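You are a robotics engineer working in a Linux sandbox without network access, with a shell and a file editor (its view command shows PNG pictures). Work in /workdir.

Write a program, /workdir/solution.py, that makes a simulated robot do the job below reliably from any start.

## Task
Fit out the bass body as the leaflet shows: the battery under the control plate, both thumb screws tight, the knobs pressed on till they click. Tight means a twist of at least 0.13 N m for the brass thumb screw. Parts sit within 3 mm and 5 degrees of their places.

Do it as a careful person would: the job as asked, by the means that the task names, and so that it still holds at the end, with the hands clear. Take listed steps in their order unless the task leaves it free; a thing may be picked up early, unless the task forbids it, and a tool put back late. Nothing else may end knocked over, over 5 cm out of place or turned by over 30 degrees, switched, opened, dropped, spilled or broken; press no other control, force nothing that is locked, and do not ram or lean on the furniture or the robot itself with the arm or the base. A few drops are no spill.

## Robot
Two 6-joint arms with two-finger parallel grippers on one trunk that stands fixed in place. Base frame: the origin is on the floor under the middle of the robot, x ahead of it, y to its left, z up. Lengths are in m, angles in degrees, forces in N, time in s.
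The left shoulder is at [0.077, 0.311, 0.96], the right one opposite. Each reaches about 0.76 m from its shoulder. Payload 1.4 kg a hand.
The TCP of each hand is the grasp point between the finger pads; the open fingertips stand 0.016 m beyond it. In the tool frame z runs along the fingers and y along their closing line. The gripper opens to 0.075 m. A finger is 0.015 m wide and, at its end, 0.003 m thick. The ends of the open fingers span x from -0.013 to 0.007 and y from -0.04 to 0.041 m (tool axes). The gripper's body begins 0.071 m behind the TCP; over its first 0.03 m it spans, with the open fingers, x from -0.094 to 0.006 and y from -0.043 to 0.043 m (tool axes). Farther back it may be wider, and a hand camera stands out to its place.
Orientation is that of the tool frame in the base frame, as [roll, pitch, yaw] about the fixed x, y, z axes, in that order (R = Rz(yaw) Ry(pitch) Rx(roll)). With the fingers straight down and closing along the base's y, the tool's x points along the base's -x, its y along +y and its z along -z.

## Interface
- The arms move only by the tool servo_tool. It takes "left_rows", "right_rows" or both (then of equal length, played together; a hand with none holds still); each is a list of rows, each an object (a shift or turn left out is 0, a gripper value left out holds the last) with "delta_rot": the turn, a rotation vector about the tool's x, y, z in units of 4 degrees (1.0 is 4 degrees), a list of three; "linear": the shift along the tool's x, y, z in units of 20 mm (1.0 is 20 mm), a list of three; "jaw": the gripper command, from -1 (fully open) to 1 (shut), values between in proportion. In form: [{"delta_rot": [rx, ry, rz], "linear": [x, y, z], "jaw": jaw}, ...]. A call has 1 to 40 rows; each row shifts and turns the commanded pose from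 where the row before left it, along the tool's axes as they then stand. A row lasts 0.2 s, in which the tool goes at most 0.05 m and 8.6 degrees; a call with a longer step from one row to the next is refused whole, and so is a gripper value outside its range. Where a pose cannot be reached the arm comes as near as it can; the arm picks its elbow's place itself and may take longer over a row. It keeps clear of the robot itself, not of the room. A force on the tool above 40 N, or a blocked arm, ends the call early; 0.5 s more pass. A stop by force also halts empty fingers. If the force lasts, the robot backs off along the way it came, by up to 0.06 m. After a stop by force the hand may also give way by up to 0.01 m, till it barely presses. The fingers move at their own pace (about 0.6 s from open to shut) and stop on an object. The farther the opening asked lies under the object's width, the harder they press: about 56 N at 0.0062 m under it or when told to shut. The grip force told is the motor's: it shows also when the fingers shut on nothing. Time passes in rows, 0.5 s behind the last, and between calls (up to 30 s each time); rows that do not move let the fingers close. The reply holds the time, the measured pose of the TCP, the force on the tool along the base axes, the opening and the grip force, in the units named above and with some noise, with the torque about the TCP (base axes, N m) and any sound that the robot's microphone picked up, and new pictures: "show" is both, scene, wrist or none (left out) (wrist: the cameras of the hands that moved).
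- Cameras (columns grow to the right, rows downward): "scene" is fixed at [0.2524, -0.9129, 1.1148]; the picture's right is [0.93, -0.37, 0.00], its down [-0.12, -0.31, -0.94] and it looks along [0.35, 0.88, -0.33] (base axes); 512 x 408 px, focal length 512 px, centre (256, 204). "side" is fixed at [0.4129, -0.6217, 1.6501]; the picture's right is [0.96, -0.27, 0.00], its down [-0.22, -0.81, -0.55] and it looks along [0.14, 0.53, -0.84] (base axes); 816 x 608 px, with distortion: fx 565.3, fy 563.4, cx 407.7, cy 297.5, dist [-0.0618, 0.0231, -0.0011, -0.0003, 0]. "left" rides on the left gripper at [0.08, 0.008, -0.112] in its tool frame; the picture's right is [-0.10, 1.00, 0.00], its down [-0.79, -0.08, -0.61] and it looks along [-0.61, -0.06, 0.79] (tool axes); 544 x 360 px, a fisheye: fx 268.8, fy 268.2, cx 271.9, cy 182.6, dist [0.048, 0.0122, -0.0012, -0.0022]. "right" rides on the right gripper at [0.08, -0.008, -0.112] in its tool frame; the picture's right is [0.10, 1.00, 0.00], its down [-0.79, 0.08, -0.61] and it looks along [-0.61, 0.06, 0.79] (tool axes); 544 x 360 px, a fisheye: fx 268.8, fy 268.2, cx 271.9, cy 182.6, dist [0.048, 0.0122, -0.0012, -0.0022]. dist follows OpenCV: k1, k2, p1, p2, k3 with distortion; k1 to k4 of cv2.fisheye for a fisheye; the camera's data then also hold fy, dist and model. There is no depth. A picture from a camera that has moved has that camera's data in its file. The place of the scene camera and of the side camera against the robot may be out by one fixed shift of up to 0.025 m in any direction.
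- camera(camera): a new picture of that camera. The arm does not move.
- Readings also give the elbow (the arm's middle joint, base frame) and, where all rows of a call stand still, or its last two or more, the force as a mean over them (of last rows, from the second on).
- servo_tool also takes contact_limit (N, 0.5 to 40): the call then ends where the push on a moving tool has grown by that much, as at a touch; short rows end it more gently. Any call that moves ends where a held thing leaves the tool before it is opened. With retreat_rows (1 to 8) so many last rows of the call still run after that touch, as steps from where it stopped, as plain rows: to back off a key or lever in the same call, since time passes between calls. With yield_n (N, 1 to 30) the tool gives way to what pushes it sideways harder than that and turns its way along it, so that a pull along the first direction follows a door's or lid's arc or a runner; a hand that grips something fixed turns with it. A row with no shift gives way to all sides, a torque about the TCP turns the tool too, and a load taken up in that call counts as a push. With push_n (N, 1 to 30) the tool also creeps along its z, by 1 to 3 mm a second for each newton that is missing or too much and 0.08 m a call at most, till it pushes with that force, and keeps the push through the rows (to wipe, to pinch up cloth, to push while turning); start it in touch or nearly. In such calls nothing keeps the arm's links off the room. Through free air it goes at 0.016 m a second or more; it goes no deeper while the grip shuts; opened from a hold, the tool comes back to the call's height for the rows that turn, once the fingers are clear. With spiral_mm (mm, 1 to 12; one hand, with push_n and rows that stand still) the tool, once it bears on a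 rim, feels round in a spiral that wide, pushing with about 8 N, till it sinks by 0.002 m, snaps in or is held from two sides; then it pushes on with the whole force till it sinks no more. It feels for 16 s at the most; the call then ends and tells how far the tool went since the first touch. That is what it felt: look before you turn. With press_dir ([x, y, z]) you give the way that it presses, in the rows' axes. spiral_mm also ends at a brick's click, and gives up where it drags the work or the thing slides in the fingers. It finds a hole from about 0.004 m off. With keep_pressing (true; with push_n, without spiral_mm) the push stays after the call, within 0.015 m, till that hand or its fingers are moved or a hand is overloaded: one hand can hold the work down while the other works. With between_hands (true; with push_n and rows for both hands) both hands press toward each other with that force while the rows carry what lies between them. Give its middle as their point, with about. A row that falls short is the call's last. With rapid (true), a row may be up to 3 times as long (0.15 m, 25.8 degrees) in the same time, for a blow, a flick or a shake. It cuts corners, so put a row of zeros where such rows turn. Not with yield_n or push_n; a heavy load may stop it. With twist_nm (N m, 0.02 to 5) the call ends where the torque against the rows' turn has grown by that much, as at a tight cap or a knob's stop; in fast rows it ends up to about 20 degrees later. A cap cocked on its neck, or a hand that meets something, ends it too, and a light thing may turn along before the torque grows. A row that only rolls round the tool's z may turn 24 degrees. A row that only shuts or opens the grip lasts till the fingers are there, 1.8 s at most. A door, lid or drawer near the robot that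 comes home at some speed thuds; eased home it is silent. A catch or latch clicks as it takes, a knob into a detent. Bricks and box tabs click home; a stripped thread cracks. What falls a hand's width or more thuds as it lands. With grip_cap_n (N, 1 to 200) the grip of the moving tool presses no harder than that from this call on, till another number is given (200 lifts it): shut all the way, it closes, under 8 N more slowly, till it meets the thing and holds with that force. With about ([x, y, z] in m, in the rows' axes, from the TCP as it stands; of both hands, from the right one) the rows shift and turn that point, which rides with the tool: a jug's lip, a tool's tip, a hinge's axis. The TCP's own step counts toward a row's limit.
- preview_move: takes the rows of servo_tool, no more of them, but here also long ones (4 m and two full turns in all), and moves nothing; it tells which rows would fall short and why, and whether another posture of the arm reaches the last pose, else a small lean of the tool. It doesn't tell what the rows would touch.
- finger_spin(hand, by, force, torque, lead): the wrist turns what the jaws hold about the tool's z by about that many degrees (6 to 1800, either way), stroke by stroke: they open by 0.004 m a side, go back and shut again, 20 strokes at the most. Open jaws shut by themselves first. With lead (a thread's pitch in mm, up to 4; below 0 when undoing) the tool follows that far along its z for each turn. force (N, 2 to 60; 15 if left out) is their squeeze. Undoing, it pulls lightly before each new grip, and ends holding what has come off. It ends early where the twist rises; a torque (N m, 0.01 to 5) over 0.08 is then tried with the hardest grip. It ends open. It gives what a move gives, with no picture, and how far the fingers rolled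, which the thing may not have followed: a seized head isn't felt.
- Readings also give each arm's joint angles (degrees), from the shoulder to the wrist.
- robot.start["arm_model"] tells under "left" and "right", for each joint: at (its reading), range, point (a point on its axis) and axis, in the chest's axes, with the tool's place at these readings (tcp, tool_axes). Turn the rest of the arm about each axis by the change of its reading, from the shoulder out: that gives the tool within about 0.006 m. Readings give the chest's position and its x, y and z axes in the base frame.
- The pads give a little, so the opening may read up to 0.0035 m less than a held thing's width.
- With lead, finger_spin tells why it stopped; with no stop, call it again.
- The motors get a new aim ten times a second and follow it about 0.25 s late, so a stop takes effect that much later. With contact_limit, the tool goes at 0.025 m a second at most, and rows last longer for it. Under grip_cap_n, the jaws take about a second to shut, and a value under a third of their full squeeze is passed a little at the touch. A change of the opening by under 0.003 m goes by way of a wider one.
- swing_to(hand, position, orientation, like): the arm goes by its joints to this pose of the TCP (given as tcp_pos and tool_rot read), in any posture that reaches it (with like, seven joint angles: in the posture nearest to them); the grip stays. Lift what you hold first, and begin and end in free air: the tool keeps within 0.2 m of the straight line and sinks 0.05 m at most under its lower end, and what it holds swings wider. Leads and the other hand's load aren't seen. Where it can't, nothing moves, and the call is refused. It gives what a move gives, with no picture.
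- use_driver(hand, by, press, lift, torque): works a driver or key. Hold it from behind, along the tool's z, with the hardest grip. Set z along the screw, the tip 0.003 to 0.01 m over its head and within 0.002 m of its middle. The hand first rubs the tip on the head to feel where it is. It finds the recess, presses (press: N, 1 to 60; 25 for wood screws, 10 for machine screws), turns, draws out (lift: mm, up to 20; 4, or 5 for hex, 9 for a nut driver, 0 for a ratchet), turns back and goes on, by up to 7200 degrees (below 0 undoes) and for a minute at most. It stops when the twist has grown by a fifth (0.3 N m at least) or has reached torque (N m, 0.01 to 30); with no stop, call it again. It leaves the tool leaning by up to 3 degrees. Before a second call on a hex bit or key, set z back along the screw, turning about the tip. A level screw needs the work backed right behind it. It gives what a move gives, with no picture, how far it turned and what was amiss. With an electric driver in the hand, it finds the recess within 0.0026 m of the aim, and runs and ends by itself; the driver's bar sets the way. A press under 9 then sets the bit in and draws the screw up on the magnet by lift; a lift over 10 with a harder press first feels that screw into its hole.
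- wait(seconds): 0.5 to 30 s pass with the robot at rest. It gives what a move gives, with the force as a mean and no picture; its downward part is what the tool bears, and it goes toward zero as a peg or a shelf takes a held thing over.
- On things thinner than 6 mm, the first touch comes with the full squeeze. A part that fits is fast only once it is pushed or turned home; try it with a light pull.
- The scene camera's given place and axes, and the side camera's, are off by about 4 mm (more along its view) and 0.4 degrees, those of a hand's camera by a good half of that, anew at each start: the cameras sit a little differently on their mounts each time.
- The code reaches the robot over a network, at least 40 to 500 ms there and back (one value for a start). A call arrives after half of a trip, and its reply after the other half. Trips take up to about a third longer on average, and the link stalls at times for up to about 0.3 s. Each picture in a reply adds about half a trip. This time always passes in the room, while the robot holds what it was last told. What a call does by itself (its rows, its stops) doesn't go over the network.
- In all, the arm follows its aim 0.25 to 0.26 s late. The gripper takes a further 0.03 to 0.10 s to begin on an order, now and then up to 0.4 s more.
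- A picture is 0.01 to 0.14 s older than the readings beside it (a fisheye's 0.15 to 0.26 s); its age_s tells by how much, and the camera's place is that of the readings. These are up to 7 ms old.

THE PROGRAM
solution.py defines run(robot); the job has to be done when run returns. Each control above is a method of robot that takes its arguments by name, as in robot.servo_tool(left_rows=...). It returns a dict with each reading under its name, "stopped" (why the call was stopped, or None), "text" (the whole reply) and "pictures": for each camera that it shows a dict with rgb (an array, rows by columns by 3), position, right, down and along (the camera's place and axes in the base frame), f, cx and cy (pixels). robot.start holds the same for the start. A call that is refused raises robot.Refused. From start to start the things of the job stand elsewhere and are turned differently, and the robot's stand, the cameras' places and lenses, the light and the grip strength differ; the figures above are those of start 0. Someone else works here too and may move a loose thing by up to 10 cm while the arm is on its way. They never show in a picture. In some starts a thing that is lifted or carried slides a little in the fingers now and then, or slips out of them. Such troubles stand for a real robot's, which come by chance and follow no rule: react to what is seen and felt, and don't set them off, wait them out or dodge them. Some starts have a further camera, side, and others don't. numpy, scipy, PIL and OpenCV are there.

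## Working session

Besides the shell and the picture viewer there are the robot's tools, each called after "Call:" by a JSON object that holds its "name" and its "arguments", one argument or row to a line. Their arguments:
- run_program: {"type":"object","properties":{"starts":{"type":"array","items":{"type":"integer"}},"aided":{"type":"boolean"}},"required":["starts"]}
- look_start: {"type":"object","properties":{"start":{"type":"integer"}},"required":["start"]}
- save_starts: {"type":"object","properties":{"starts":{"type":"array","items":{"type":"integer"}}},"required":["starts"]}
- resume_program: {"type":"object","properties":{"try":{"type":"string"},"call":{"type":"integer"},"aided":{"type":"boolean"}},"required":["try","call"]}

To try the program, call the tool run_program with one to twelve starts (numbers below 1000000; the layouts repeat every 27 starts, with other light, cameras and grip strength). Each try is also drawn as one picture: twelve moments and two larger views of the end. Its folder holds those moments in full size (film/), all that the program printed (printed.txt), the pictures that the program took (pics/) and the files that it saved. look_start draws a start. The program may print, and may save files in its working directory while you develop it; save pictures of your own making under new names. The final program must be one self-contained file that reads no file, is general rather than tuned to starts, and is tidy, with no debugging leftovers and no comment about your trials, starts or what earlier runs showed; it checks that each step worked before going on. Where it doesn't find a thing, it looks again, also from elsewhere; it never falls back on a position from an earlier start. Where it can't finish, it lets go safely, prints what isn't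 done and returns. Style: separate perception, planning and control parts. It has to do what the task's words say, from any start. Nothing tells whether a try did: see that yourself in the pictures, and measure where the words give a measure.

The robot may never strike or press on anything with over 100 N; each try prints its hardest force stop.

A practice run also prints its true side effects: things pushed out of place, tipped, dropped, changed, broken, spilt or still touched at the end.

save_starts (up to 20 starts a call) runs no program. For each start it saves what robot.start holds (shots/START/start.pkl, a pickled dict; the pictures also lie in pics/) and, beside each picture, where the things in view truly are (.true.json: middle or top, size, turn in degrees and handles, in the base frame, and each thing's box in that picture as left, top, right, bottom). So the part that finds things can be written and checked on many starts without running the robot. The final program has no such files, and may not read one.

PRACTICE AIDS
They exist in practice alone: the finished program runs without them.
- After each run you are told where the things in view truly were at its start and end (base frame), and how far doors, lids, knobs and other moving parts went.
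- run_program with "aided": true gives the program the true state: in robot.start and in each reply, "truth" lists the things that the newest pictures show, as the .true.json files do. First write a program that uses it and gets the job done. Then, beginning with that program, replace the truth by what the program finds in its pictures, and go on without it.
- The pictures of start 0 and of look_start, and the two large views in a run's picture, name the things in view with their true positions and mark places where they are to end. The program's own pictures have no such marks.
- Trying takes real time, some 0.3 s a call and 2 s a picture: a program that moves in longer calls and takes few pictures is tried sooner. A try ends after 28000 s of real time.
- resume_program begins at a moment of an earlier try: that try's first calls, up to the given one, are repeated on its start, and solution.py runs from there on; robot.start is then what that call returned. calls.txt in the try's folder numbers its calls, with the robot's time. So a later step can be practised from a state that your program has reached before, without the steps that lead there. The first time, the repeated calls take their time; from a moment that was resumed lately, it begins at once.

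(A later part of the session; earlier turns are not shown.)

Call:
{"name": "run_program", "arguments": {
  "starts": [4,5,8,11,16,17,18,19,21,22,23,24],
  "aided": true
}}

```text
start 4: the program ran to its end; ended at 2642 s after 1532 calls; force stops 0; side effects: plate screw is still touched; picture: runs/017_start4/film.png
truly, at the start (base frame, m): sunburst bass body middle [0.507, -0.057, 0.749], turned 177.0 degrees; long black pickup middle [0.553, 0.229, 0.737], turned 0.0 degrees; short cream pickup middle [0.242, 0.207, 0.732], turned 178.0 degrees; short cream pickup middle [0.264, 0.303, 0.732], turned -96.0 degrees; brass saddle middle [0.36, 0.161, 0.732], turned -76.0 degrees; brass saddle middle [0.338, 0.347, 0.727], turned 96.0 degrees; brass saddle middle [0.629, 0.253, 0.727], turned 68.0 degrees; brass saddle middle [0.435, 0.381, 0.727], turned 55.0 degrees; rosewood thumb rest middle [0.241, -0.361, 0.728], turned -78.0 degrees; blue block battery middle [0.37, -0.471, 0.728], turned 67.0 degrees; control plate middle [0.515, -0.399, 0.741], turned 22.0 degrees; brass thumb screw middle [0.479, -0.515, 0.73], turned -87.0 degrees; brass thumb screw middle [0.366, -0.382, 0.735], turned -54.0 degrees; black control knob middle [0.614, -0.311, 0.729], turned -145.0 degrees; black control knob middle [0.633, -0.263, 0.729], turned -96.0 degrees; black control knob middle [0.435, -0.281, 0.734], turned 127.0 degrees
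truly, at the end (base frame, m): sunburst bass body middle [0.394, -0.049, 0.749], turned -178.0 degrees; long black pickup middle [0.513, -0.05, 0.762], turned 2.0 degrees; short cream pickup middle [0.422, -0.074, 0.762], turned -178.0 degrees; short cream pickup middle [0.387, -0.033, 0.762], turned -179.0 degrees; brass saddle middle [0.573, -0.5, 0.728], turned -180.0 degrees; brass saddle middle [0.579, -0.038, 0.772], turned -178.0 degrees; brass saddle middle [0.237, -0.05, 0.728], turned 1.0 degrees; brass saddle middle [0.578, -0.02, 0.772], turned 2.0 degrees; rosewood thumb rest middle [0.453, -0.136, 0.77], turned 1.0 degrees; blue block battery middle [0.534, 0.035, 0.736], turned -178.0 degrees; control plate middle [0.534, 0.034, 0.765], turned 2.0 degrees; brass thumb screw middle [0.607, 0.037, 0.766], turned 22.0 degrees; brass thumb screw middle [0.366, -0.382, 0.735], turned -54.0 degrees; black control knob middle [0.614, -0.311, 0.729], turned -145.0 degrees; black control knob middle [0.633, -0.263, 0.729], turned -96.0 degrees; black control knob middle [0.435, -0.281, 0.734], turned 127.0 degrees
saddle: it doesn't go into its seat
saddle: it doesn't go into its seat
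saddle: it doesn't go into its seat
saddle: the fingers didn't get down beside it
saddle: the fingers didn't get down beside it
saddle: the fingers didn't get down beside it
saddle: the fingers didn't get down beside it
saddle: the arm fell short of a pose
saddle: the arm fell short of a pose
thumb screw: it doesn't go into its seat
                                                      ^^^^^^^^^^^^^^^^^^^^^^^^^^^^^^^^^^^^
RuntimeError: dev time limit

1532 calls, cpu 152 s, wall 4301 s

start 5: the program ran to its end; ended at 2013 s after 977 calls; force stops 0; side effects: none; picture: runs/017_start5/film.png
truly, at the start (base frame, m): sunburst bass body middle [0.503, -0.006, 0.749], turned -3.0 degrees; long black pickup middle [0.256, 0.268, 0.732], turned 93.0 degrees; short cream pickup middle [0.421, 0.3, 0.737], turned 112.0 degrees; short cream pickup middle [0.705, 0.22, 0.732], turned -31.0 degrees; brass saddle middle [0.649, 0.244, 0.727], turned 103.0 degrees; brass saddle middle [0.55, 0.404, 0.727], turned 128.0 degrees; brass saddle middle [0.409, 0.218, 0.732], turned 100.0 degrees; brass saddle middle [0.273, 0.225, 0.727], turned -29.0 degrees; rosewood thumb rest middle [0.64, -0.328, 0.728], turned 143.0 degrees; blue block battery middle [0.371, -0.238, 0.733], turned 127.0 degrees; control plate middle [0.563, -0.297, 0.742], turned -90.0 degrees; brass thumb screw middle [0.516, -0.465, 0.73], turned -63.0 degrees; brass thumb screw middle [0.491, -0.383, 0.735], turned 173.0 degrees; black control knob middle [0.24, -0.276, 0.729], turned -166.0 degrees; black control knob middle [0.36, -0.402, 0.729], turned -147.0 degrees; black control knob middle [0.34, -0.299, 0.734], turned -5.0 degrees
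truly, at the end (base frame, m): sunburst bass body middle [0.504, -0.005, 0.749], turned -3.0 degrees; long black pickup middle [0.386, 0.004, 0.762], turned -3.0 degrees; short cream pickup middle [0.479, 0.021, 0.762], turned 177.0 degrees; short cream pickup middle [0.51, -0.022, 0.762], turned -2.0 degrees; brass saddle middle [0.319, -0.022, 0.772], turned -2.0 degrees; brass saddle middle [0.32, -0.002, 0.772], turned -3.0 degrees; brass saddle middle [0.321, 0.017, 0.772], turned -3.0 degrees; brass saddle middle [0.322, 0.035, 0.772], turned -2.0 degrees; rosewood thumb rest middle [0.453, 0.087, 0.77], turned 177.0 degrees; blue block battery middle [0.359, -0.079, 0.736], turned -3.0 degrees; control plate middle [0.359, -0.078, 0.765], turned 177.0 degrees; brass thumb screw middle [0.433, -0.082, 0.766], turned -169.0 degrees; brass thumb screw middle [0.286, -0.075, 0.766], turned 104.0 degrees; black control knob middle [0.321, -0.076, 0.776], turned 111.0 degrees; black control knob middle [0.397, -0.08, 0.776], turned -59.0 degrees; black control knob middle [0.359, -0.078, 0.776], turned -10.0 degrees
All parts are fitted.
977 calls, cpu 77 s, wall 3505 s

start 8: the program ran to its end; ended at 2592 s after 1323 calls; force stops 0; side effects: plate screw is still touched; picture: runs/017_start8/film.png
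truly, at the start (base frame, m): sunburst bass body middle [0.603, -0.005, 0.749], turned 0.0 degrees; long black pickup middle [0.777, 0.228, 0.732], turned 175.0 degrees; short cream pickup middle [0.567, 0.274, 0.737], turned 147.0 degrees; short cream pickup middle [0.366, 0.2, 0.732], turned 89.0 degrees; brass saddle middle [0.496, 0.236, 0.732], turned 110.0 degrees; brass saddle middle [0.339, 0.312, 0.727], turned -166.0 degrees; brass saddle middle [0.37, 0.25, 0.727], turned -83.0 degrees; brass saddle middle [0.457, 0.277, 0.732], turned -84.0 degrees; rosewood thumb rest middle [0.338, -0.304, 0.728], turned 112.0 degrees; blue block battery middle [0.516, -0.451, 0.728], turned 24.0 degrees; control plate middle [0.648, -0.303, 0.742], turned -91.0 degrees; brass thumb screw middle [0.47, -0.189, 0.73], turned 0.0 degrees; brass thumb screw middle [0.447, -0.346, 0.735], turned -47.0 degrees; black control knob middle [0.397, -0.257, 0.734], turned -157.0 degrees; black control knob middle [0.529, -0.333, 0.734], turned 82.0 degrees; black control knob middle [0.736, -0.335, 0.729], turned 41.0 degrees
truly, at the end (base frame, m): sunburst bass body middle [0.604, -0.004, 0.749], turned 0.0 degrees; long black pickup middle [0.762, 0.23, 0.732], turned 172.0 degrees; short cream pickup middle [0.61, -0.02, 0.762], turned -180.0 degrees; short cream pickup middle [0.578, 0.021, 0.762], turned -180.0 degrees; brass saddle middle [0.42, -0.029, 0.772], turned 0.0 degrees; brass saddle middle [0.42, 0.028, 0.772], turned 0.0 degrees; brass saddle middle [0.42, 0.009, 0.772], turned -180.0 degrees; brass saddle middle [0.42, -0.01, 0.772], turned -180.0 degrees; rosewood thumb rest middle [0.548, 0.086, 0.77], turned -180.0 degrees; blue block battery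 middle [0.462, -0.084, 0.736], turned 0.0 degrees; control plate middle [0.462, -0.084, 0.765], turned 0.0 degrees; brass thumb screw middle [0.537, -0.084, 0.766], turned -153.0 degrees; brass thumb screw middle [0.389, -0.084, 0.767], turned 163.0 degrees; black control knob middle [0.394, -0.256, 0.734], turned -157.0 degrees; black control knob middle [0.526, -0.332, 0.734], turned 82.0 degrees; black control knob middle [0.736, -0.335, 0.729], turned 41.0 degrees
cream pickup: it is no longer where it was
cream pickup: it isn't where it was seen
long pickup: it isn't where it was seen
long pickup: it isn't where it was seen
long pickup: it isn't where it was seen
long pickup: it isn't where it was seen
long pickup: it isn't where it was seen
long pickup: it isn't where it was seen
long pickup: it isn't where it was seen
long pickup: it isn't where it was seen
long pickup: it isn't where it was seen
control plate: it isn't where it was seen
control plate: it isn't where it was seen
thumb screw: it doesn't go into its seat
                                                      ^^^^^^^^^^^^^^^^^^^^^^^^^^^^^^^^^^^^
RuntimeError: dev time limit

1323 calls, cpu 173 s, wall 4301 s

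start 11: the program ran to its end; ended at 1847 s after 1004 calls; force stops 0; side effects: none; picture: runs/017_start11/film.png
truly, at the start (base frame, m): sunburst bass body middle [0.553, -0.005, 0.749], turned 0.0 degrees; long black pickup middle [0.478, 0.235, 0.737], turned -60.0 degrees; short cream pickup middle [0.325, 0.302, 0.732], turned 115.0 degrees; short cream pickup middle [0.705, 0.221, 0.732], turned 26.0 degrees; brass saddle middle [0.571, 0.411, 0.727], turned -12.0 degrees; brass saddle middle [0.325, 0.217, 0.727], turned 107.0 degrees; brass saddle middle [0.435, 0.452, 0.728], turned 161.0 degrees; brass saddle middle [0.725, 0.31, 0.727], turned 34.0 degrees; rosewood thumb rest middle [0.598, -0.437, 0.728], turned 163.0 degrees; blue block battery middle [0.296, -0.253, 0.728], turned -69.0 degrees; control plate middle [0.704, -0.27, 0.734], turned 70.0 degrees; brass thumb screw middle [0.495, -0.339, 0.735], turned 73.0 degrees; brass thumb screw middle [0.45, -0.224, 0.735], turned -34.0 degrees; black control knob middle [0.374, -0.349, 0.734], turned 67.0 degrees; black control knob middle [0.537, -0.411, 0.729], turned -166.0 degrees; black control knob middle [0.518, -0.455, 0.729], turned -156.0 degrees
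truly, at the end (base frame, m): sunburst bass body middle [0.553, -0.004, 0.749], turned 0.0 degrees; long black pickup middle [0.435, 0.0, 0.762], turned 180.0 degrees; short cream pickup middle [0.527, 0.021, 0.762], turned 180.0 degrees; short cream pickup middle [0.56, -0.021, 0.762], turned 0.0 degrees; brass saddle middle [0.369, -0.01, 0.772], turned -180.0 degrees; brass saddle middle [0.369, 0.028, 0.772], turned 0.0 degrees; brass saddle middle [0.37, 0.009, 0.772], turned 0.0 degrees; brass saddle middle [0.369, -0.028, 0.772], turned 180.0 degrees; rosewood thumb rest middle [0.498, 0.086, 0.77], turned 180.0 degrees; blue block battery middle [0.411, -0.084, 0.736], turned 0.0 degrees; control plate middle [0.412, -0.083, 0.765], turned 180.0 degrees; brass thumb screw middle [0.486, -0.084, 0.766], turned 76.0 degrees; brass thumb screw middle [0.338, -0.084, 0.766], turned -107.0 degrees; black control knob middle [0.45, -0.083, 0.776], turned -77.0 degrees; control parts tray middle [0.498, -0.297, 0.728], turned -90.0 degrees; pickup tray middle [0.498, 0.279, 0.726], turned -90.0 degrees
All parts are fitted.
1004 calls, cpu 67 s, wall 3480 s

start 16: the program ran to its end; ended at 2145 s after 1153 calls; force stops 0; side effects: none; picture: runs/017_start16/film.png
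truly, at the start (base frame, m): sunburst bass body middle [0.513, 0.001, 0.749], turned 0.0 degrees; long black pickup middle [0.553, 0.279, 0.737], turned 0.0 degrees; short cream pickup middle [0.4, 0.317, 0.737], turned -115.0 degrees; short cream pickup middle [0.493, 0.319, 0.737], turned 62.0 degrees; brass saddle middle [0.647, 0.2, 0.727], turned -148.0 degrees; brass saddle middle [0.45, 0.442, 0.728], turned 166.0 degrees; brass saddle middle [0.344, 0.345, 0.732], turned 24.0 degrees; brass saddle middle [0.399, 0.427, 0.727], turned -109.0 degrees; rosewood thumb rest middle [0.37, -0.493, 0.728], turned -10.0 degrees; blue block battery middle [0.498, -0.44, 0.728], turned 5.0 degrees; control plate middle [0.568, -0.272, 0.742], turned -88.0 degrees; brass thumb screw middle [0.367, -0.168, 0.73], turned -169.0 degrees; brass thumb screw middle [0.237, -0.213, 0.73], turned -42.0 degrees; black control knob middle [0.504, -0.282, 0.734], turned -36.0 degrees; black control knob middle [0.441, -0.251, 0.734], turned 146.0 degrees; black control knob middle [0.326, -0.436, 0.729], turned 45.0 degrees
truly, at the end (base frame, m): sunburst bass body middle [0.512, 0.001, 0.749], turned 0.0 degrees; long black pickup middle [0.394, 0.004, 0.762], turned 180.0 degrees; short cream pickup middle [0.486, 0.026, 0.762], turned -180.0 degrees; short cream pickup middle [0.519, -0.016, 0.762], turned 0.0 degrees; brass saddle middle [0.329, -0.005, 0.772], turned 180.0 degrees; brass saddle middle [0.329, -0.024, 0.772], turned -180.0 degrees; brass saddle middle [0.329, 0.033, 0.772], turned 0.0 degrees; brass saddle middle [0.329, 0.014, 0.772], turned -180.0 degrees; rosewood thumb rest middle [0.456, 0.09, 0.77], turned 0.0 degrees; blue block battery middle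 [0.371, -0.08, 0.736], turned -1.0 degrees; control plate middle [0.371, -0.079, 0.765], turned -179.0 degrees; brass thumb screw middle [0.445, -0.079, 0.766], turned -84.0 degrees; brass thumb screw middle [0.297, -0.079, 0.766], turned -122.0 degrees; black control knob middle [0.409, -0.079, 0.776], turned -44.0 degrees; black control knob middle [0.371, -0.079, 0.776], turned 140.0 degrees; black control knob middle [0.333, -0.08, 0.776], turned 37.0 degrees
saddle: it doesn't go into its seat
control plate: it isn't where it was seen
thumb screw: the fingers didn't get down beside it
thumb screw: the fingers didn't get hold of it
All parts are fitted.
1153 calls, cpu 224 s, wall 4104 s

start 17: the program ran to its end; ended at 1721 s after 963 calls; force stops 0; side effects: none; picture: runs/017_start17/film.png
truly, at the start (base frame, m): sunburst bass body middle [0.508, 0.055, 0.749], turned 1.0 degrees; long black pickup middle [0.372, 0.337, 0.737], turned -88.0 degrees; short cream pickup middle [0.669, 0.369, 0.732], turned 116.0 degrees; short cream pickup middle [0.494, 0.374, 0.737], turned -111.0 degrees; brass saddle middle [0.425, 0.304, 0.732], turned 173.0 degrees; brass saddle middle [0.257, 0.266, 0.727], turned -103.0 degrees; brass saddle middle [0.344, 0.471, 0.727], turned 16.0 degrees; brass saddle middle [0.647, 0.253, 0.727], turned -145.0 degrees; rosewood thumb rest middle [0.257, -0.278, 0.728], turned -112.0 degrees; blue block battery middle [0.707, -0.175, 0.728], turned -171.0 degrees; control plate middle [0.558, -0.216, 0.742], turned 91.0 degrees; brass thumb screw middle [0.646, -0.246, 0.73], turned 108.0 degrees; brass thumb screw middle [0.403, -0.18, 0.735], turned -46.0 degrees; black control knob middle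 [0.278, -0.422, 0.729], turned 175.0 degrees; black control knob middle [0.488, -0.409, 0.729], turned -89.0 degrees; black control knob middle [0.344, -0.377, 0.729], turned 14.0 degrees
truly, at the end (base frame, m): sunburst bass body middle [0.509, 0.055, 0.749], turned 1.0 degrees; long black pickup middle [0.391, 0.057, 0.762], turned -179.0 degrees; short cream pickup middle [0.515, 0.038, 0.762], turned 1.0 degrees; short cream pickup middle [0.482, 0.08, 0.762], turned -179.0 degrees; brass saddle middle [0.325, 0.066, 0.772], turned 1.0 degrees; brass saddle middle [0.324, 0.086, 0.772], turned 1.0 degrees; brass saddle middle [0.325, 0.047, 0.772], turned -179.0 degrees; brass saddle middle [0.325, 0.028, 0.772], turned -179.0 degrees; rosewood thumb rest middle [0.451, 0.143, 0.77], turned 1.0 degrees; blue block battery middle [0.368, -0.026, 0.736], turned 1.0 degrees; control plate middle [0.369, -0.027, 0.765], turned 1.0 degrees; brass thumb screw middle [0.443, -0.025, 0.766], turned 38.0 degrees; brass thumb screw middle [0.295, -0.028, 0.766], turned -117.0 degrees; black control knob middle [0.331, -0.028, 0.776], turned 137.0 degrees; black control knob middle [0.407, -0.026, 0.776], turned -89.0 degrees; black control knob middle [0.369, -0.027, 0.776], turned 16.0 degrees
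saddle: it isn't where it was seen
All parts are fitted.
963 calls, cpu 70 s, wall 3161 s

start 18: the program ran to its end; ended at 2461 s after 1321 calls; force stops 0; side effects: control plate is still touched; plate screw is still touched; picture: runs/017_start18/film.png
truly, at the start (base frame, m): sunburst bass body middle [0.605, -0.048, 0.749], turned -2.0 degrees; long black pickup middle [0.653, 0.229, 0.737], turned 0.0 degrees; short cream pickup middle [0.566, 0.241, 0.737], turned 167.0 degrees; short cream pickup middle [0.508, 0.253, 0.737], turned -7.0 degrees; brass saddle middle [0.732, 0.287, 0.727], turned -71.0 degrees; brass saddle middle [0.361, 0.36, 0.727], turned 141.0 degrees; brass saddle middle [0.376, 0.192, 0.727], turned -24.0 degrees; brass saddle middle [0.778, 0.153, 0.727], turned -177.0 degrees; rosewood thumb rest middle [0.35, -0.339, 0.728], turned -137.0 degrees; blue block battery middle [0.565, -0.382, 0.733], turned 180.0 degrees; control plate middle [0.656, -0.376, 0.742], turned 101.0 degrees; brass thumb screw middle [0.477, -0.472, 0.73], turned -125.0 degrees; brass thumb screw middle [0.783, -0.262, 0.73], turned 116.0 degrees; black control knob middle [0.411, -0.478, 0.729], turned -111.0 degrees; black control knob middle [0.557, -0.296, 0.734], turned 141.0 degrees; black control knob middle [0.493, -0.428, 0.734], turned 156.0 degrees
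truly, at the end (base frame, m): sunburst bass body middle [0.605, -0.048, 0.749], turned -2.0 degrees; long black pickup middle [0.487, -0.039, 0.762], turned 178.0 degrees; short cream pickup middle [0.611, -0.065, 0.762], turned 179.0 degrees; short cream pickup middle [0.58, -0.022, 0.762], turned -2.0 degrees; brass saddle middle [0.421, -0.048, 0.772], turned 178.0 degrees; brass saddle middle [0.422, -0.01, 0.772], turned -2.0 degrees; brass saddle middle [0.421, -0.029, 0.772], turned 178.0 degrees; brass saddle middle [0.42, -0.066, 0.772], turned 178.0 degrees; rosewood thumb rest middle [0.552, 0.044, 0.77], turned 178.0 degrees; blue block battery middle [0.462, -0.122, 0.736], turned -3.0 degrees; control plate middle [0.463, -0.122, 0.765], turned 178.0 degrees; brass thumb screw middle [0.536, -0.125, 0.766], turned -6.0 degrees; brass thumb screw middle [0.441, -0.369, 0.735], turned 128.0 degrees; black control knob middle [0.411, -0.478, 0.729], turned -111.0 degrees; black control knob middle [0.557, -0.297, 0.734], turned 141.0 degrees; black control knob middle [0.487, -0.427, 0.734], turned 155.0 degrees
saddle: it isn't where it was seen
saddle: it isn't where it was seen
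saddle: it isn't where it was seen
saddle: it isn't where it was seen
saddle: it isn't where it was seen
saddle: it isn't where it was seen
saddle: it isn't where it was seen
saddle: it isn't where it was seen
thumb screw: it isn't where it was seen
thumb screw: the fingers didn't get hold of it
thumb screw: the fingers didn't get down beside it
thumb screw: it doesn't go into its seat
                                                      ^^^^^^^^^^^^^^^^^^^^^^^^^^^^^^^^^^^^
RuntimeError: dev time limit

1321 calls, cpu 245 s, wall 4304 s

start 19: the program ran to its end; ended at 2430 s after 1264 calls; force stops 0; side effects: none; picture: runs/017_start19/film.png
truly, at the start (base frame, m): sunburst bass body middle [0.502, -0.114, 0.749], turned -1.0 degrees; long black pickup middle [0.536, 0.21, 0.737], turned 177.0 degrees; short cream pickup middle [0.456, 0.129, 0.737], turned -20.0 degrees; short cream pickup middle [0.5, 0.319, 0.732], turned 4.0 degrees; brass saddle middle [0.706, 0.103, 0.727], turned -89.0 degrees; brass saddle middle [0.259, 0.177, 0.727], turned 116.0 degrees; brass saddle middle [0.277, 0.317, 0.727], turned 164.0 degrees; brass saddle middle [0.387, 0.159, 0.732], turned -16.0 degrees; rosewood thumb rest middle [0.243, -0.357, 0.728], turned 58.0 degrees; blue block battery middle [0.661, -0.428, 0.728], turned -13.0 degrees; control plate middle [0.563, -0.397, 0.742], turned -90.0 degrees; brass thumb screw middle [0.43, -0.442, 0.735], turned -17.0 degrees; brass thumb screw middle [0.364, -0.452, 0.735], turned 145.0 degrees; black control knob middle [0.5, -0.473, 0.734], turned 0.0 degrees; black control knob middle [0.458, -0.371, 0.734], turned 47.0 degrees; black control knob middle [0.361, -0.539, 0.729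], turned 138.0 degrees
truly, at the end (base frame, m): sunburst bass body middle [0.502, -0.114, 0.749], turned -1.0 degrees; long black pickup middle [0.384, -0.107, 0.762], turned -2.0 degrees; short cream pickup middle [0.477, -0.089, 0.762], turned -2.0 degrees; short cream pickup middle [0.508, -0.131, 0.762], turned -2.0 degrees; brass saddle middle [0.318, -0.133, 0.772], turned 178.0 degrees; brass saddle middle [0.319, -0.096, 0.772], turned 178.0 degrees; brass saddle middle [0.319, -0.077, 0.772], turned -1.0 degrees; brass saddle middle [0.318, -0.115, 0.772], turned -2.0 degrees; rosewood thumb rest middle [0.448, -0.024, 0.77], turned -2.0 degrees; blue block battery middle [0.359, -0.19, 0.736], turned -2.0 degrees; control plate middle [0.36, -0.19, 0.765], turned 179.0 degrees; brass thumb screw middle [0.433, -0.192, 0.766], turned 46.0 degrees; brass thumb screw middle [0.285, -0.188, 0.766], turned 81.0 degrees; black control knob middle [0.398, -0.191, 0.776], turned 13.0 degrees; black control knob middle [0.36, -0.19, 0.776], turned 62.0 degrees; black control knob middle [0.322, -0.189, 0.776], turned -131.0 degrees
saddle: it doesn't go into its seat
control plate: the fingers didn't get hold of it
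control plate: the fingers didn't get hold of it
control plate: the fingers didn't get down beside it
knob: it doesn't click
All parts are fitted.
1264 calls, cpu 92 s, wall 4145 s

start 21: the program ran to its end; ended at 1941 s after 1025 calls; force stops 0; side effects: none; picture: runs/017_start21/film.png
truly, at the start (base frame, m): sunburst bass body middle [0.469, 0.053, 0.749], turned -1.0 degrees; long black pickup middle [0.605, 0.332, 0.732], turned 160.0 degrees; short cream pickup middle [0.325, 0.487, 0.732], turned -23.0 degrees; short cream pickup middle [0.481, 0.287, 0.737], turned -4.0 degrees; brass saddle middle [0.48, 0.376, 0.732], turned 42.0 degrees; brass saddle middle [0.317, 0.29, 0.732], turned 95.0 degrees; brass saddle middle [0.219, 0.326, 0.727], turned 63.0 degrees; brass saddle middle [0.397, 0.465, 0.727], turned 154.0 degrees; rosewood thumb rest middle [0.563, -0.329, 0.728], turned -90.0 degrees; blue block battery middle [0.607, -0.221, 0.728], turned -155.0 degrees; control plate middle [0.513, -0.247, 0.742], turned -90.0 degrees; brass thumb screw middle [0.291, -0.38, 0.73], turned -17.0 degrees; brass thumb screw middle [0.202, -0.286, 0.73], turned 161.0 degrees; black control knob middle [0.353, -0.141, 0.729], turned 121.0 degrees; black control knob middle [0.34, -0.394, 0.729], turned -135.0 degrees; black control knob middle [0.569, -0.39, 0.729], turned 137.0 degrees
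truly, at the end (base frame, m): sunburst bass body middle [0.469, 0.053, 0.749], turned -1.0 degrees; long black pickup middle [0.351, 0.06, 0.762], turned 178.0 degrees; short cream pickup middle [0.443, 0.079, 0.762], turned 178.0 degrees; short cream pickup middle [0.475, 0.036, 0.762], turned -1.0 degrees; brass saddle middle [0.284, 0.034, 0.772], turned -1.0 degrees; brass saddle middle [0.285, 0.072, 0.772], turned -2.0 degrees; brass saddle middle [0.286, 0.091, 0.772], turned 178.0 degrees; brass saddle middle [0.285, 0.053, 0.772], turned -1.0 degrees; rosewood thumb rest middle [0.415, 0.144, 0.77], turned -2.0 degrees; blue block battery middle [0.325, -0.023, 0.736], turned -3.0 degrees; control plate middle [0.325, -0.023, 0.765], turned 179.0 degrees; brass thumb screw middle [0.399, -0.025, 0.766], turned -152.0 degrees; brass thumb screw middle [0.252, -0.021, 0.766], turned 33.0 degrees; black control knob middle [0.325, -0.023, 0.776], turned 79.0 degrees; black control knob middle [0.287, -0.022, 0.776], turned -134.0 degrees; black control knob middle [0.363, -0.023, 0.776], turned -119.0 degrees
All parts are fitted.
1025 calls, cpu 61 s, wall 3562 s

start 22: the program ran to its end; ended at 2059 s after 1280 calls; force stops 0; side effects: none; picture: runs/017_start22/film.png
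truly, at the start (base frame, m): sunburst bass body middle [0.605, -0.066, 0.749], turned 0.0 degrees; long black pickup middle [0.47, 0.213, 0.737], turned 90.0 degrees; short cream pickup middle [0.359, 0.183, 0.732], turned -82.0 degrees; short cream pickup middle [0.571, 0.229, 0.737], turned 80.0 degrees; brass saddle middle [0.645, 0.271, 0.732], turned -5.0 degrees; brass saddle middle [0.563, 0.355, 0.727], turned 168.0 degrees; brass saddle middle [0.441, 0.389, 0.728], turned 18.0 degrees; brass saddle middle [0.737, 0.18, 0.727], turned 67.0 degrees; rosewood thumb rest middle [0.75, -0.32, 0.728], turned 144.0 degrees; blue block battery middle [0.462, -0.284, 0.733], turned -25.0 degrees; control plate middle [0.663, -0.347, 0.742], turned -90.0 degrees; brass thumb screw middle [0.351, -0.443, 0.73], turned -48.0 degrees; brass thumb screw middle [0.545, -0.299, 0.735], turned 59.0 degrees; black control knob middle [0.543, -0.472, 0.729], turned -69.0 degrees; black control knob middle [0.597, -0.391, 0.734], turned 78.0 degrees; black control knob middle [0.418, -0.384, 0.734], turned 131.0 degrees
truly, at the end (base frame, m): sunburst bass body middle [0.605, -0.065, 0.749], turned 0.0 degrees; long black pickup middle [0.487, -0.062, 0.762], turned 0.0 degrees; short cream pickup middle [0.579, -0.041, 0.762], turned -180.0 degrees; short cream pickup middle [0.612, -0.082, 0.762], turned 0.0 degrees; brass saddle middle [0.421, -0.071, 0.772], turned 0.0 degrees; brass saddle middle [0.421, -0.033, 0.772], turned -180.0 degrees; brass saddle middle [0.421, -0.052, 0.772], turned 1.0 degrees; brass saddle middle [0.421, -0.09, 0.772], turned 0.0 degrees; rosewood thumb rest middle [0.549, 0.024, 0.77], turned -180.0 degrees; blue block battery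 middle [0.463, -0.145, 0.736], turned 0.0 degrees; control plate middle [0.463, -0.145, 0.765], turned 0.0 degrees; brass thumb screw middle [0.39, -0.146, 0.766], turned -66.0 degrees; brass thumb screw middle [0.538, -0.145, 0.766], turned 18.0 degrees; black control knob middle [0.463, -0.145, 0.776], turned -56.0 degrees; black control knob middle [0.501, -0.145, 0.776], turned -70.0 degrees; black control knob middle [0.425, -0.145, 0.776], turned -138.0 degrees
saddle: it doesn't go into its seat
All parts are fitted.
1280 calls, cpu 72 s, wall 3900 s

start 23: the program ran to its end; ended at 2116 s after 1152 calls; force stops 0; side effects: none; picture: runs/017_start23/film.png
truly, at the start (base frame, m): sunburst bass body middle [0.557, -0.068, 0.749], turned -1.0 degrees; long black pickup middle [0.532, 0.21, 0.737], turned -154.0 degrees; short cream pickup middle [0.713, 0.181, 0.732], turned -91.0 degrees; short cream pickup middle [0.727, 0.284, 0.732], turned 108.0 degrees; brass saddle middle [0.35, 0.136, 0.727], turned 81.0 degrees; brass saddle middle [0.467, 0.221, 0.732], turned -70.0 degrees; brass saddle middle [0.307, 0.299, 0.727], turned 166.0 degrees; brass saddle middle [0.419, 0.131, 0.727], turned 167.0 degrees; rosewood thumb rest middle [0.538, -0.472, 0.728], turned -40.0 degrees; blue block battery middle [0.503, -0.312, 0.733], turned -174.0 degrees; control plate middle [0.613, -0.347, 0.742], turned -90.0 degrees; brass thumb screw middle [0.691, -0.298, 0.73], turned 124.0 degrees; brass thumb screw middle [0.489, -0.409, 0.735], turned 175.0 degrees; black control knob middle [0.297, -0.375, 0.729], turned 88.0 degrees; black control knob middle [0.441, -0.483, 0.729], turned 148.0 degrees; black control knob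 middle [0.379, -0.514, 0.729], turned -123.0 degrees
truly, at the end (base frame, m): sunburst bass body middle [0.558, -0.067, 0.749], turned -1.0 degrees; long black pickup middle [0.44, -0.06, 0.762], turned 179.0 degrees; short cream pickup middle [0.533, -0.041, 0.762], turned -1.0 degrees; short cream pickup middle [0.564, -0.084, 0.762], turned -1.0 degrees; brass saddle middle [0.374, -0.049, 0.772], turned -1.0 degrees; brass saddle middle [0.373, -0.087, 0.772], turned 179.0 degrees; brass saddle middle [0.375, -0.03, 0.772], turned -2.0 degrees; brass saddle middle [0.374, -0.068, 0.772], turned -2.0 degrees; rosewood thumb rest middle [0.503, 0.024, 0.77], turned -1.0 degrees; blue block battery middle [0.414, -0.143, 0.736], turned -2.0 degrees; control plate middle [0.415, -0.143, 0.765], turned -1.0 degrees; brass thumb screw middle [0.489, -0.145, 0.766], turned 178.0 degrees; brass thumb screw middle [0.341, -0.142, 0.766], turned -4.0 degrees; black control knob middle [0.377, -0.142, 0.776], turned -175.0 degrees; black control knob middle [0.453, -0.143, 0.776], turned -92.0 degrees; black control knob middle [0.415, -0.143, 0.776], turned -6.0 degrees
cream pickup: it doesn't go into its seat
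cream pickup: stopped in row 24 (right hand): the held thing left the tool; the commanded pose is now the measured one
All parts are fitted.
1152 calls, cpu 80 s, wall 3724 s

start 24: the program ran to its end; ended at 1642 s after 962 calls; force stops 0; side effects: none; picture: runs/017_start24/film.png
truly, at the start (base frame, m): sunburst bass body middle [0.517, 0.049, 0.749], turned 0.0 degrees; long black pickup middle [0.446, 0.351, 0.737], turned 100.0 degrees; short cream pickup middle [0.339, 0.463, 0.732], turned -111.0 degrees; short cream pickup middle [0.272, 0.353, 0.732], turned 148.0 degrees; brass saddle middle [0.279, 0.271, 0.727], turned -108.0 degrees; brass saddle middle [0.342, 0.352, 0.732], turned 134.0 degrees; brass saddle middle [0.649, 0.34, 0.727], turned -70.0 degrees; brass saddle middle [0.611, 0.261, 0.727], turned -40.0 degrees; rosewood thumb rest middle [0.628, -0.174, 0.728], turned -102.0 degrees; blue block battery middle [0.244, -0.309, 0.728], turned -48.0 degrees; control plate middle [0.557, -0.245, 0.742], turned -90.0 degrees; brass thumb screw middle [0.244, -0.227, 0.73], turned -71.0 degrees; brass thumb screw middle [0.536, -0.401, 0.73], turned -1.0 degrees; black control knob middle [0.638, -0.278, 0.729], turned 176.0 degrees; black control knob middle [0.39, -0.193, 0.734], turned -134.0 degrees; black control knob middle [0.46, -0.208, 0.734], turned 136.0 degrees
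truly, at the end (base frame, m): sunburst bass body middle [0.517, 0.049, 0.749], turned 0.0 degrees; long black pickup middle [0.399, 0.052, 0.762], turned 1.0 degrees; short cream pickup middle [0.524, 0.032, 0.762], turned -179.0 degrees; short cream pickup middle [0.49, 0.074, 0.762], turned 1.0 degrees; brass saddle middle [0.333, 0.08, 0.772], turned -179.0 degrees; brass saddle middle [0.333, 0.062, 0.772], turned 0.0 degrees; brass saddle middle [0.334, 0.023, 0.772], turned -180.0 degrees; brass saddle middle [0.333, 0.043, 0.772], turned -180.0 degrees; rosewood thumb rest middle [0.461, 0.138, 0.77], turned -1.0 degrees; control plate middle [0.376, -0.032, 0.765], turned 1.0 degrees; brass thumb screw middle [0.45, -0.031, 0.766], turned -59.0 degrees; black control knob middle [0.414, -0.031, 0.776], turned -93.0 degrees; black control knob middle [0.338, -0.032, 0.776], turned -90.0 degrees; black control knob middle [0.376, -0.032, 0.776], turned -5.0 degrees; pickup tray middle [0.448, 0.329, 0.726], turned -90.0 degrees; control parts tray middle [0.442, -0.245, 0.728], turned -90.0 degrees
thumb screw: the arm fell short of a pose
thumb screw: the arm fell short of a pose
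All parts are fitted.
962 calls, cpu 61 s, wall 3081 s
```

```bash
cd /workdir && ls && cat tt && cat dev/rec.py && wc -l src/* && ls runs 2>/dev/null | tail -5; ls -d */ 
```

```text
__pycache__
build.py
dev
e.py
ed.py
pics
plan.sh
pp
runs
shots
solution.py
src
src_015
start0
tr.py
tt
v
#!/bin/bash
# tt RUN START [grep pattern] : compact trace
sed -E "s/\"(left|right) joints allow[^]]*\](, )?//; s/'stops so far': '[^']*'//; s/array//; s/  */ /g; s/\[ /[/g" /workdir/runs/$1_start$2/trace.txt | grep -v '{}$' | grep -E "${3:-.}" | cut -c1-${W:-260} | head -c ${N:-6000}
import pickle,time,os,json,sys,traceback
np.set_printoptions(suppress=True,precision=1,linewidth=200)
START=int(os.getcwd().split('start')[-1].split('/')[0].split('_')[0]) if 'start' in os.getcwd() else -1
LIMIT=4300
class Rec:
    def __init__(s,r): s.r=r; s.start=r.start; s.Refused=r.Refused; s.f=open('log.pk','wb'); s.n=0; s.t0=time.time(); s.t=open('trace.txt','w'); s.dump('start',{},r.start)
    def dump(s,name,kw,rep):
        d=dict(rep); d['pictures']={h:dict(p,rgb=cv2.imencode('.png',np.asarray(p['rgb']))[1]) for h,p in (rep.get('pictures') or {}).items() if h in HANDS}
        pickle.dump((name,kw,d),s.f); s.f.flush()
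    def __getattr__(s,name):
        def call(**kw):
            if time.time()-s.t0>LIMIT or os.path.exists('/workdir/STOP'): raise RuntimeError('dev time limit')
            rep=getattr(s.r,name)(**kw); s.n+=1; s.dump(name,kw,rep)
            odd={k:v for k,v in rep.items() if v is not None and not any(k.endswith(e) for e in('time','tcp_pos','tool_rot','wrist_force','wrist_torque','finger_gap','grip_force','joint angles','elbow','chest position','chest axes','text','pictures','truth','mean force','z of','heard0','stops so far'))}
            if odd: say('   !',name,odd)
            return rep
        return call
def say(*a): print(REC.n,*a,file=REC.t,flush=True)
def record(robot):
    global REC; REC=Rec(robot); return REC
def mmdeg(t): return np.r_[t[:3]*1000,np.degrees(t[3:])]
    17 src/00_head.py
    84 src/10_geometry.py
    72 src/15_shapes.py
    79 src/17_parts.py
   104 src/20_arm_model.py
   154 src/30_vision.py
   223 src/35_calibration.py
   242 src/40_parts_seen.py
   186 src/45_world.py
   362 src/50_planning.py
   133 src/60_control.py
   211 src/65_skills.py
   186 src/70_job.py
  2053 total
017_start23
017_start24
017_start4
017_start5
017_start8
__pycache__/
dev/
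pics/
runs/
shots/
src/
src_015/
start0/
v/
```

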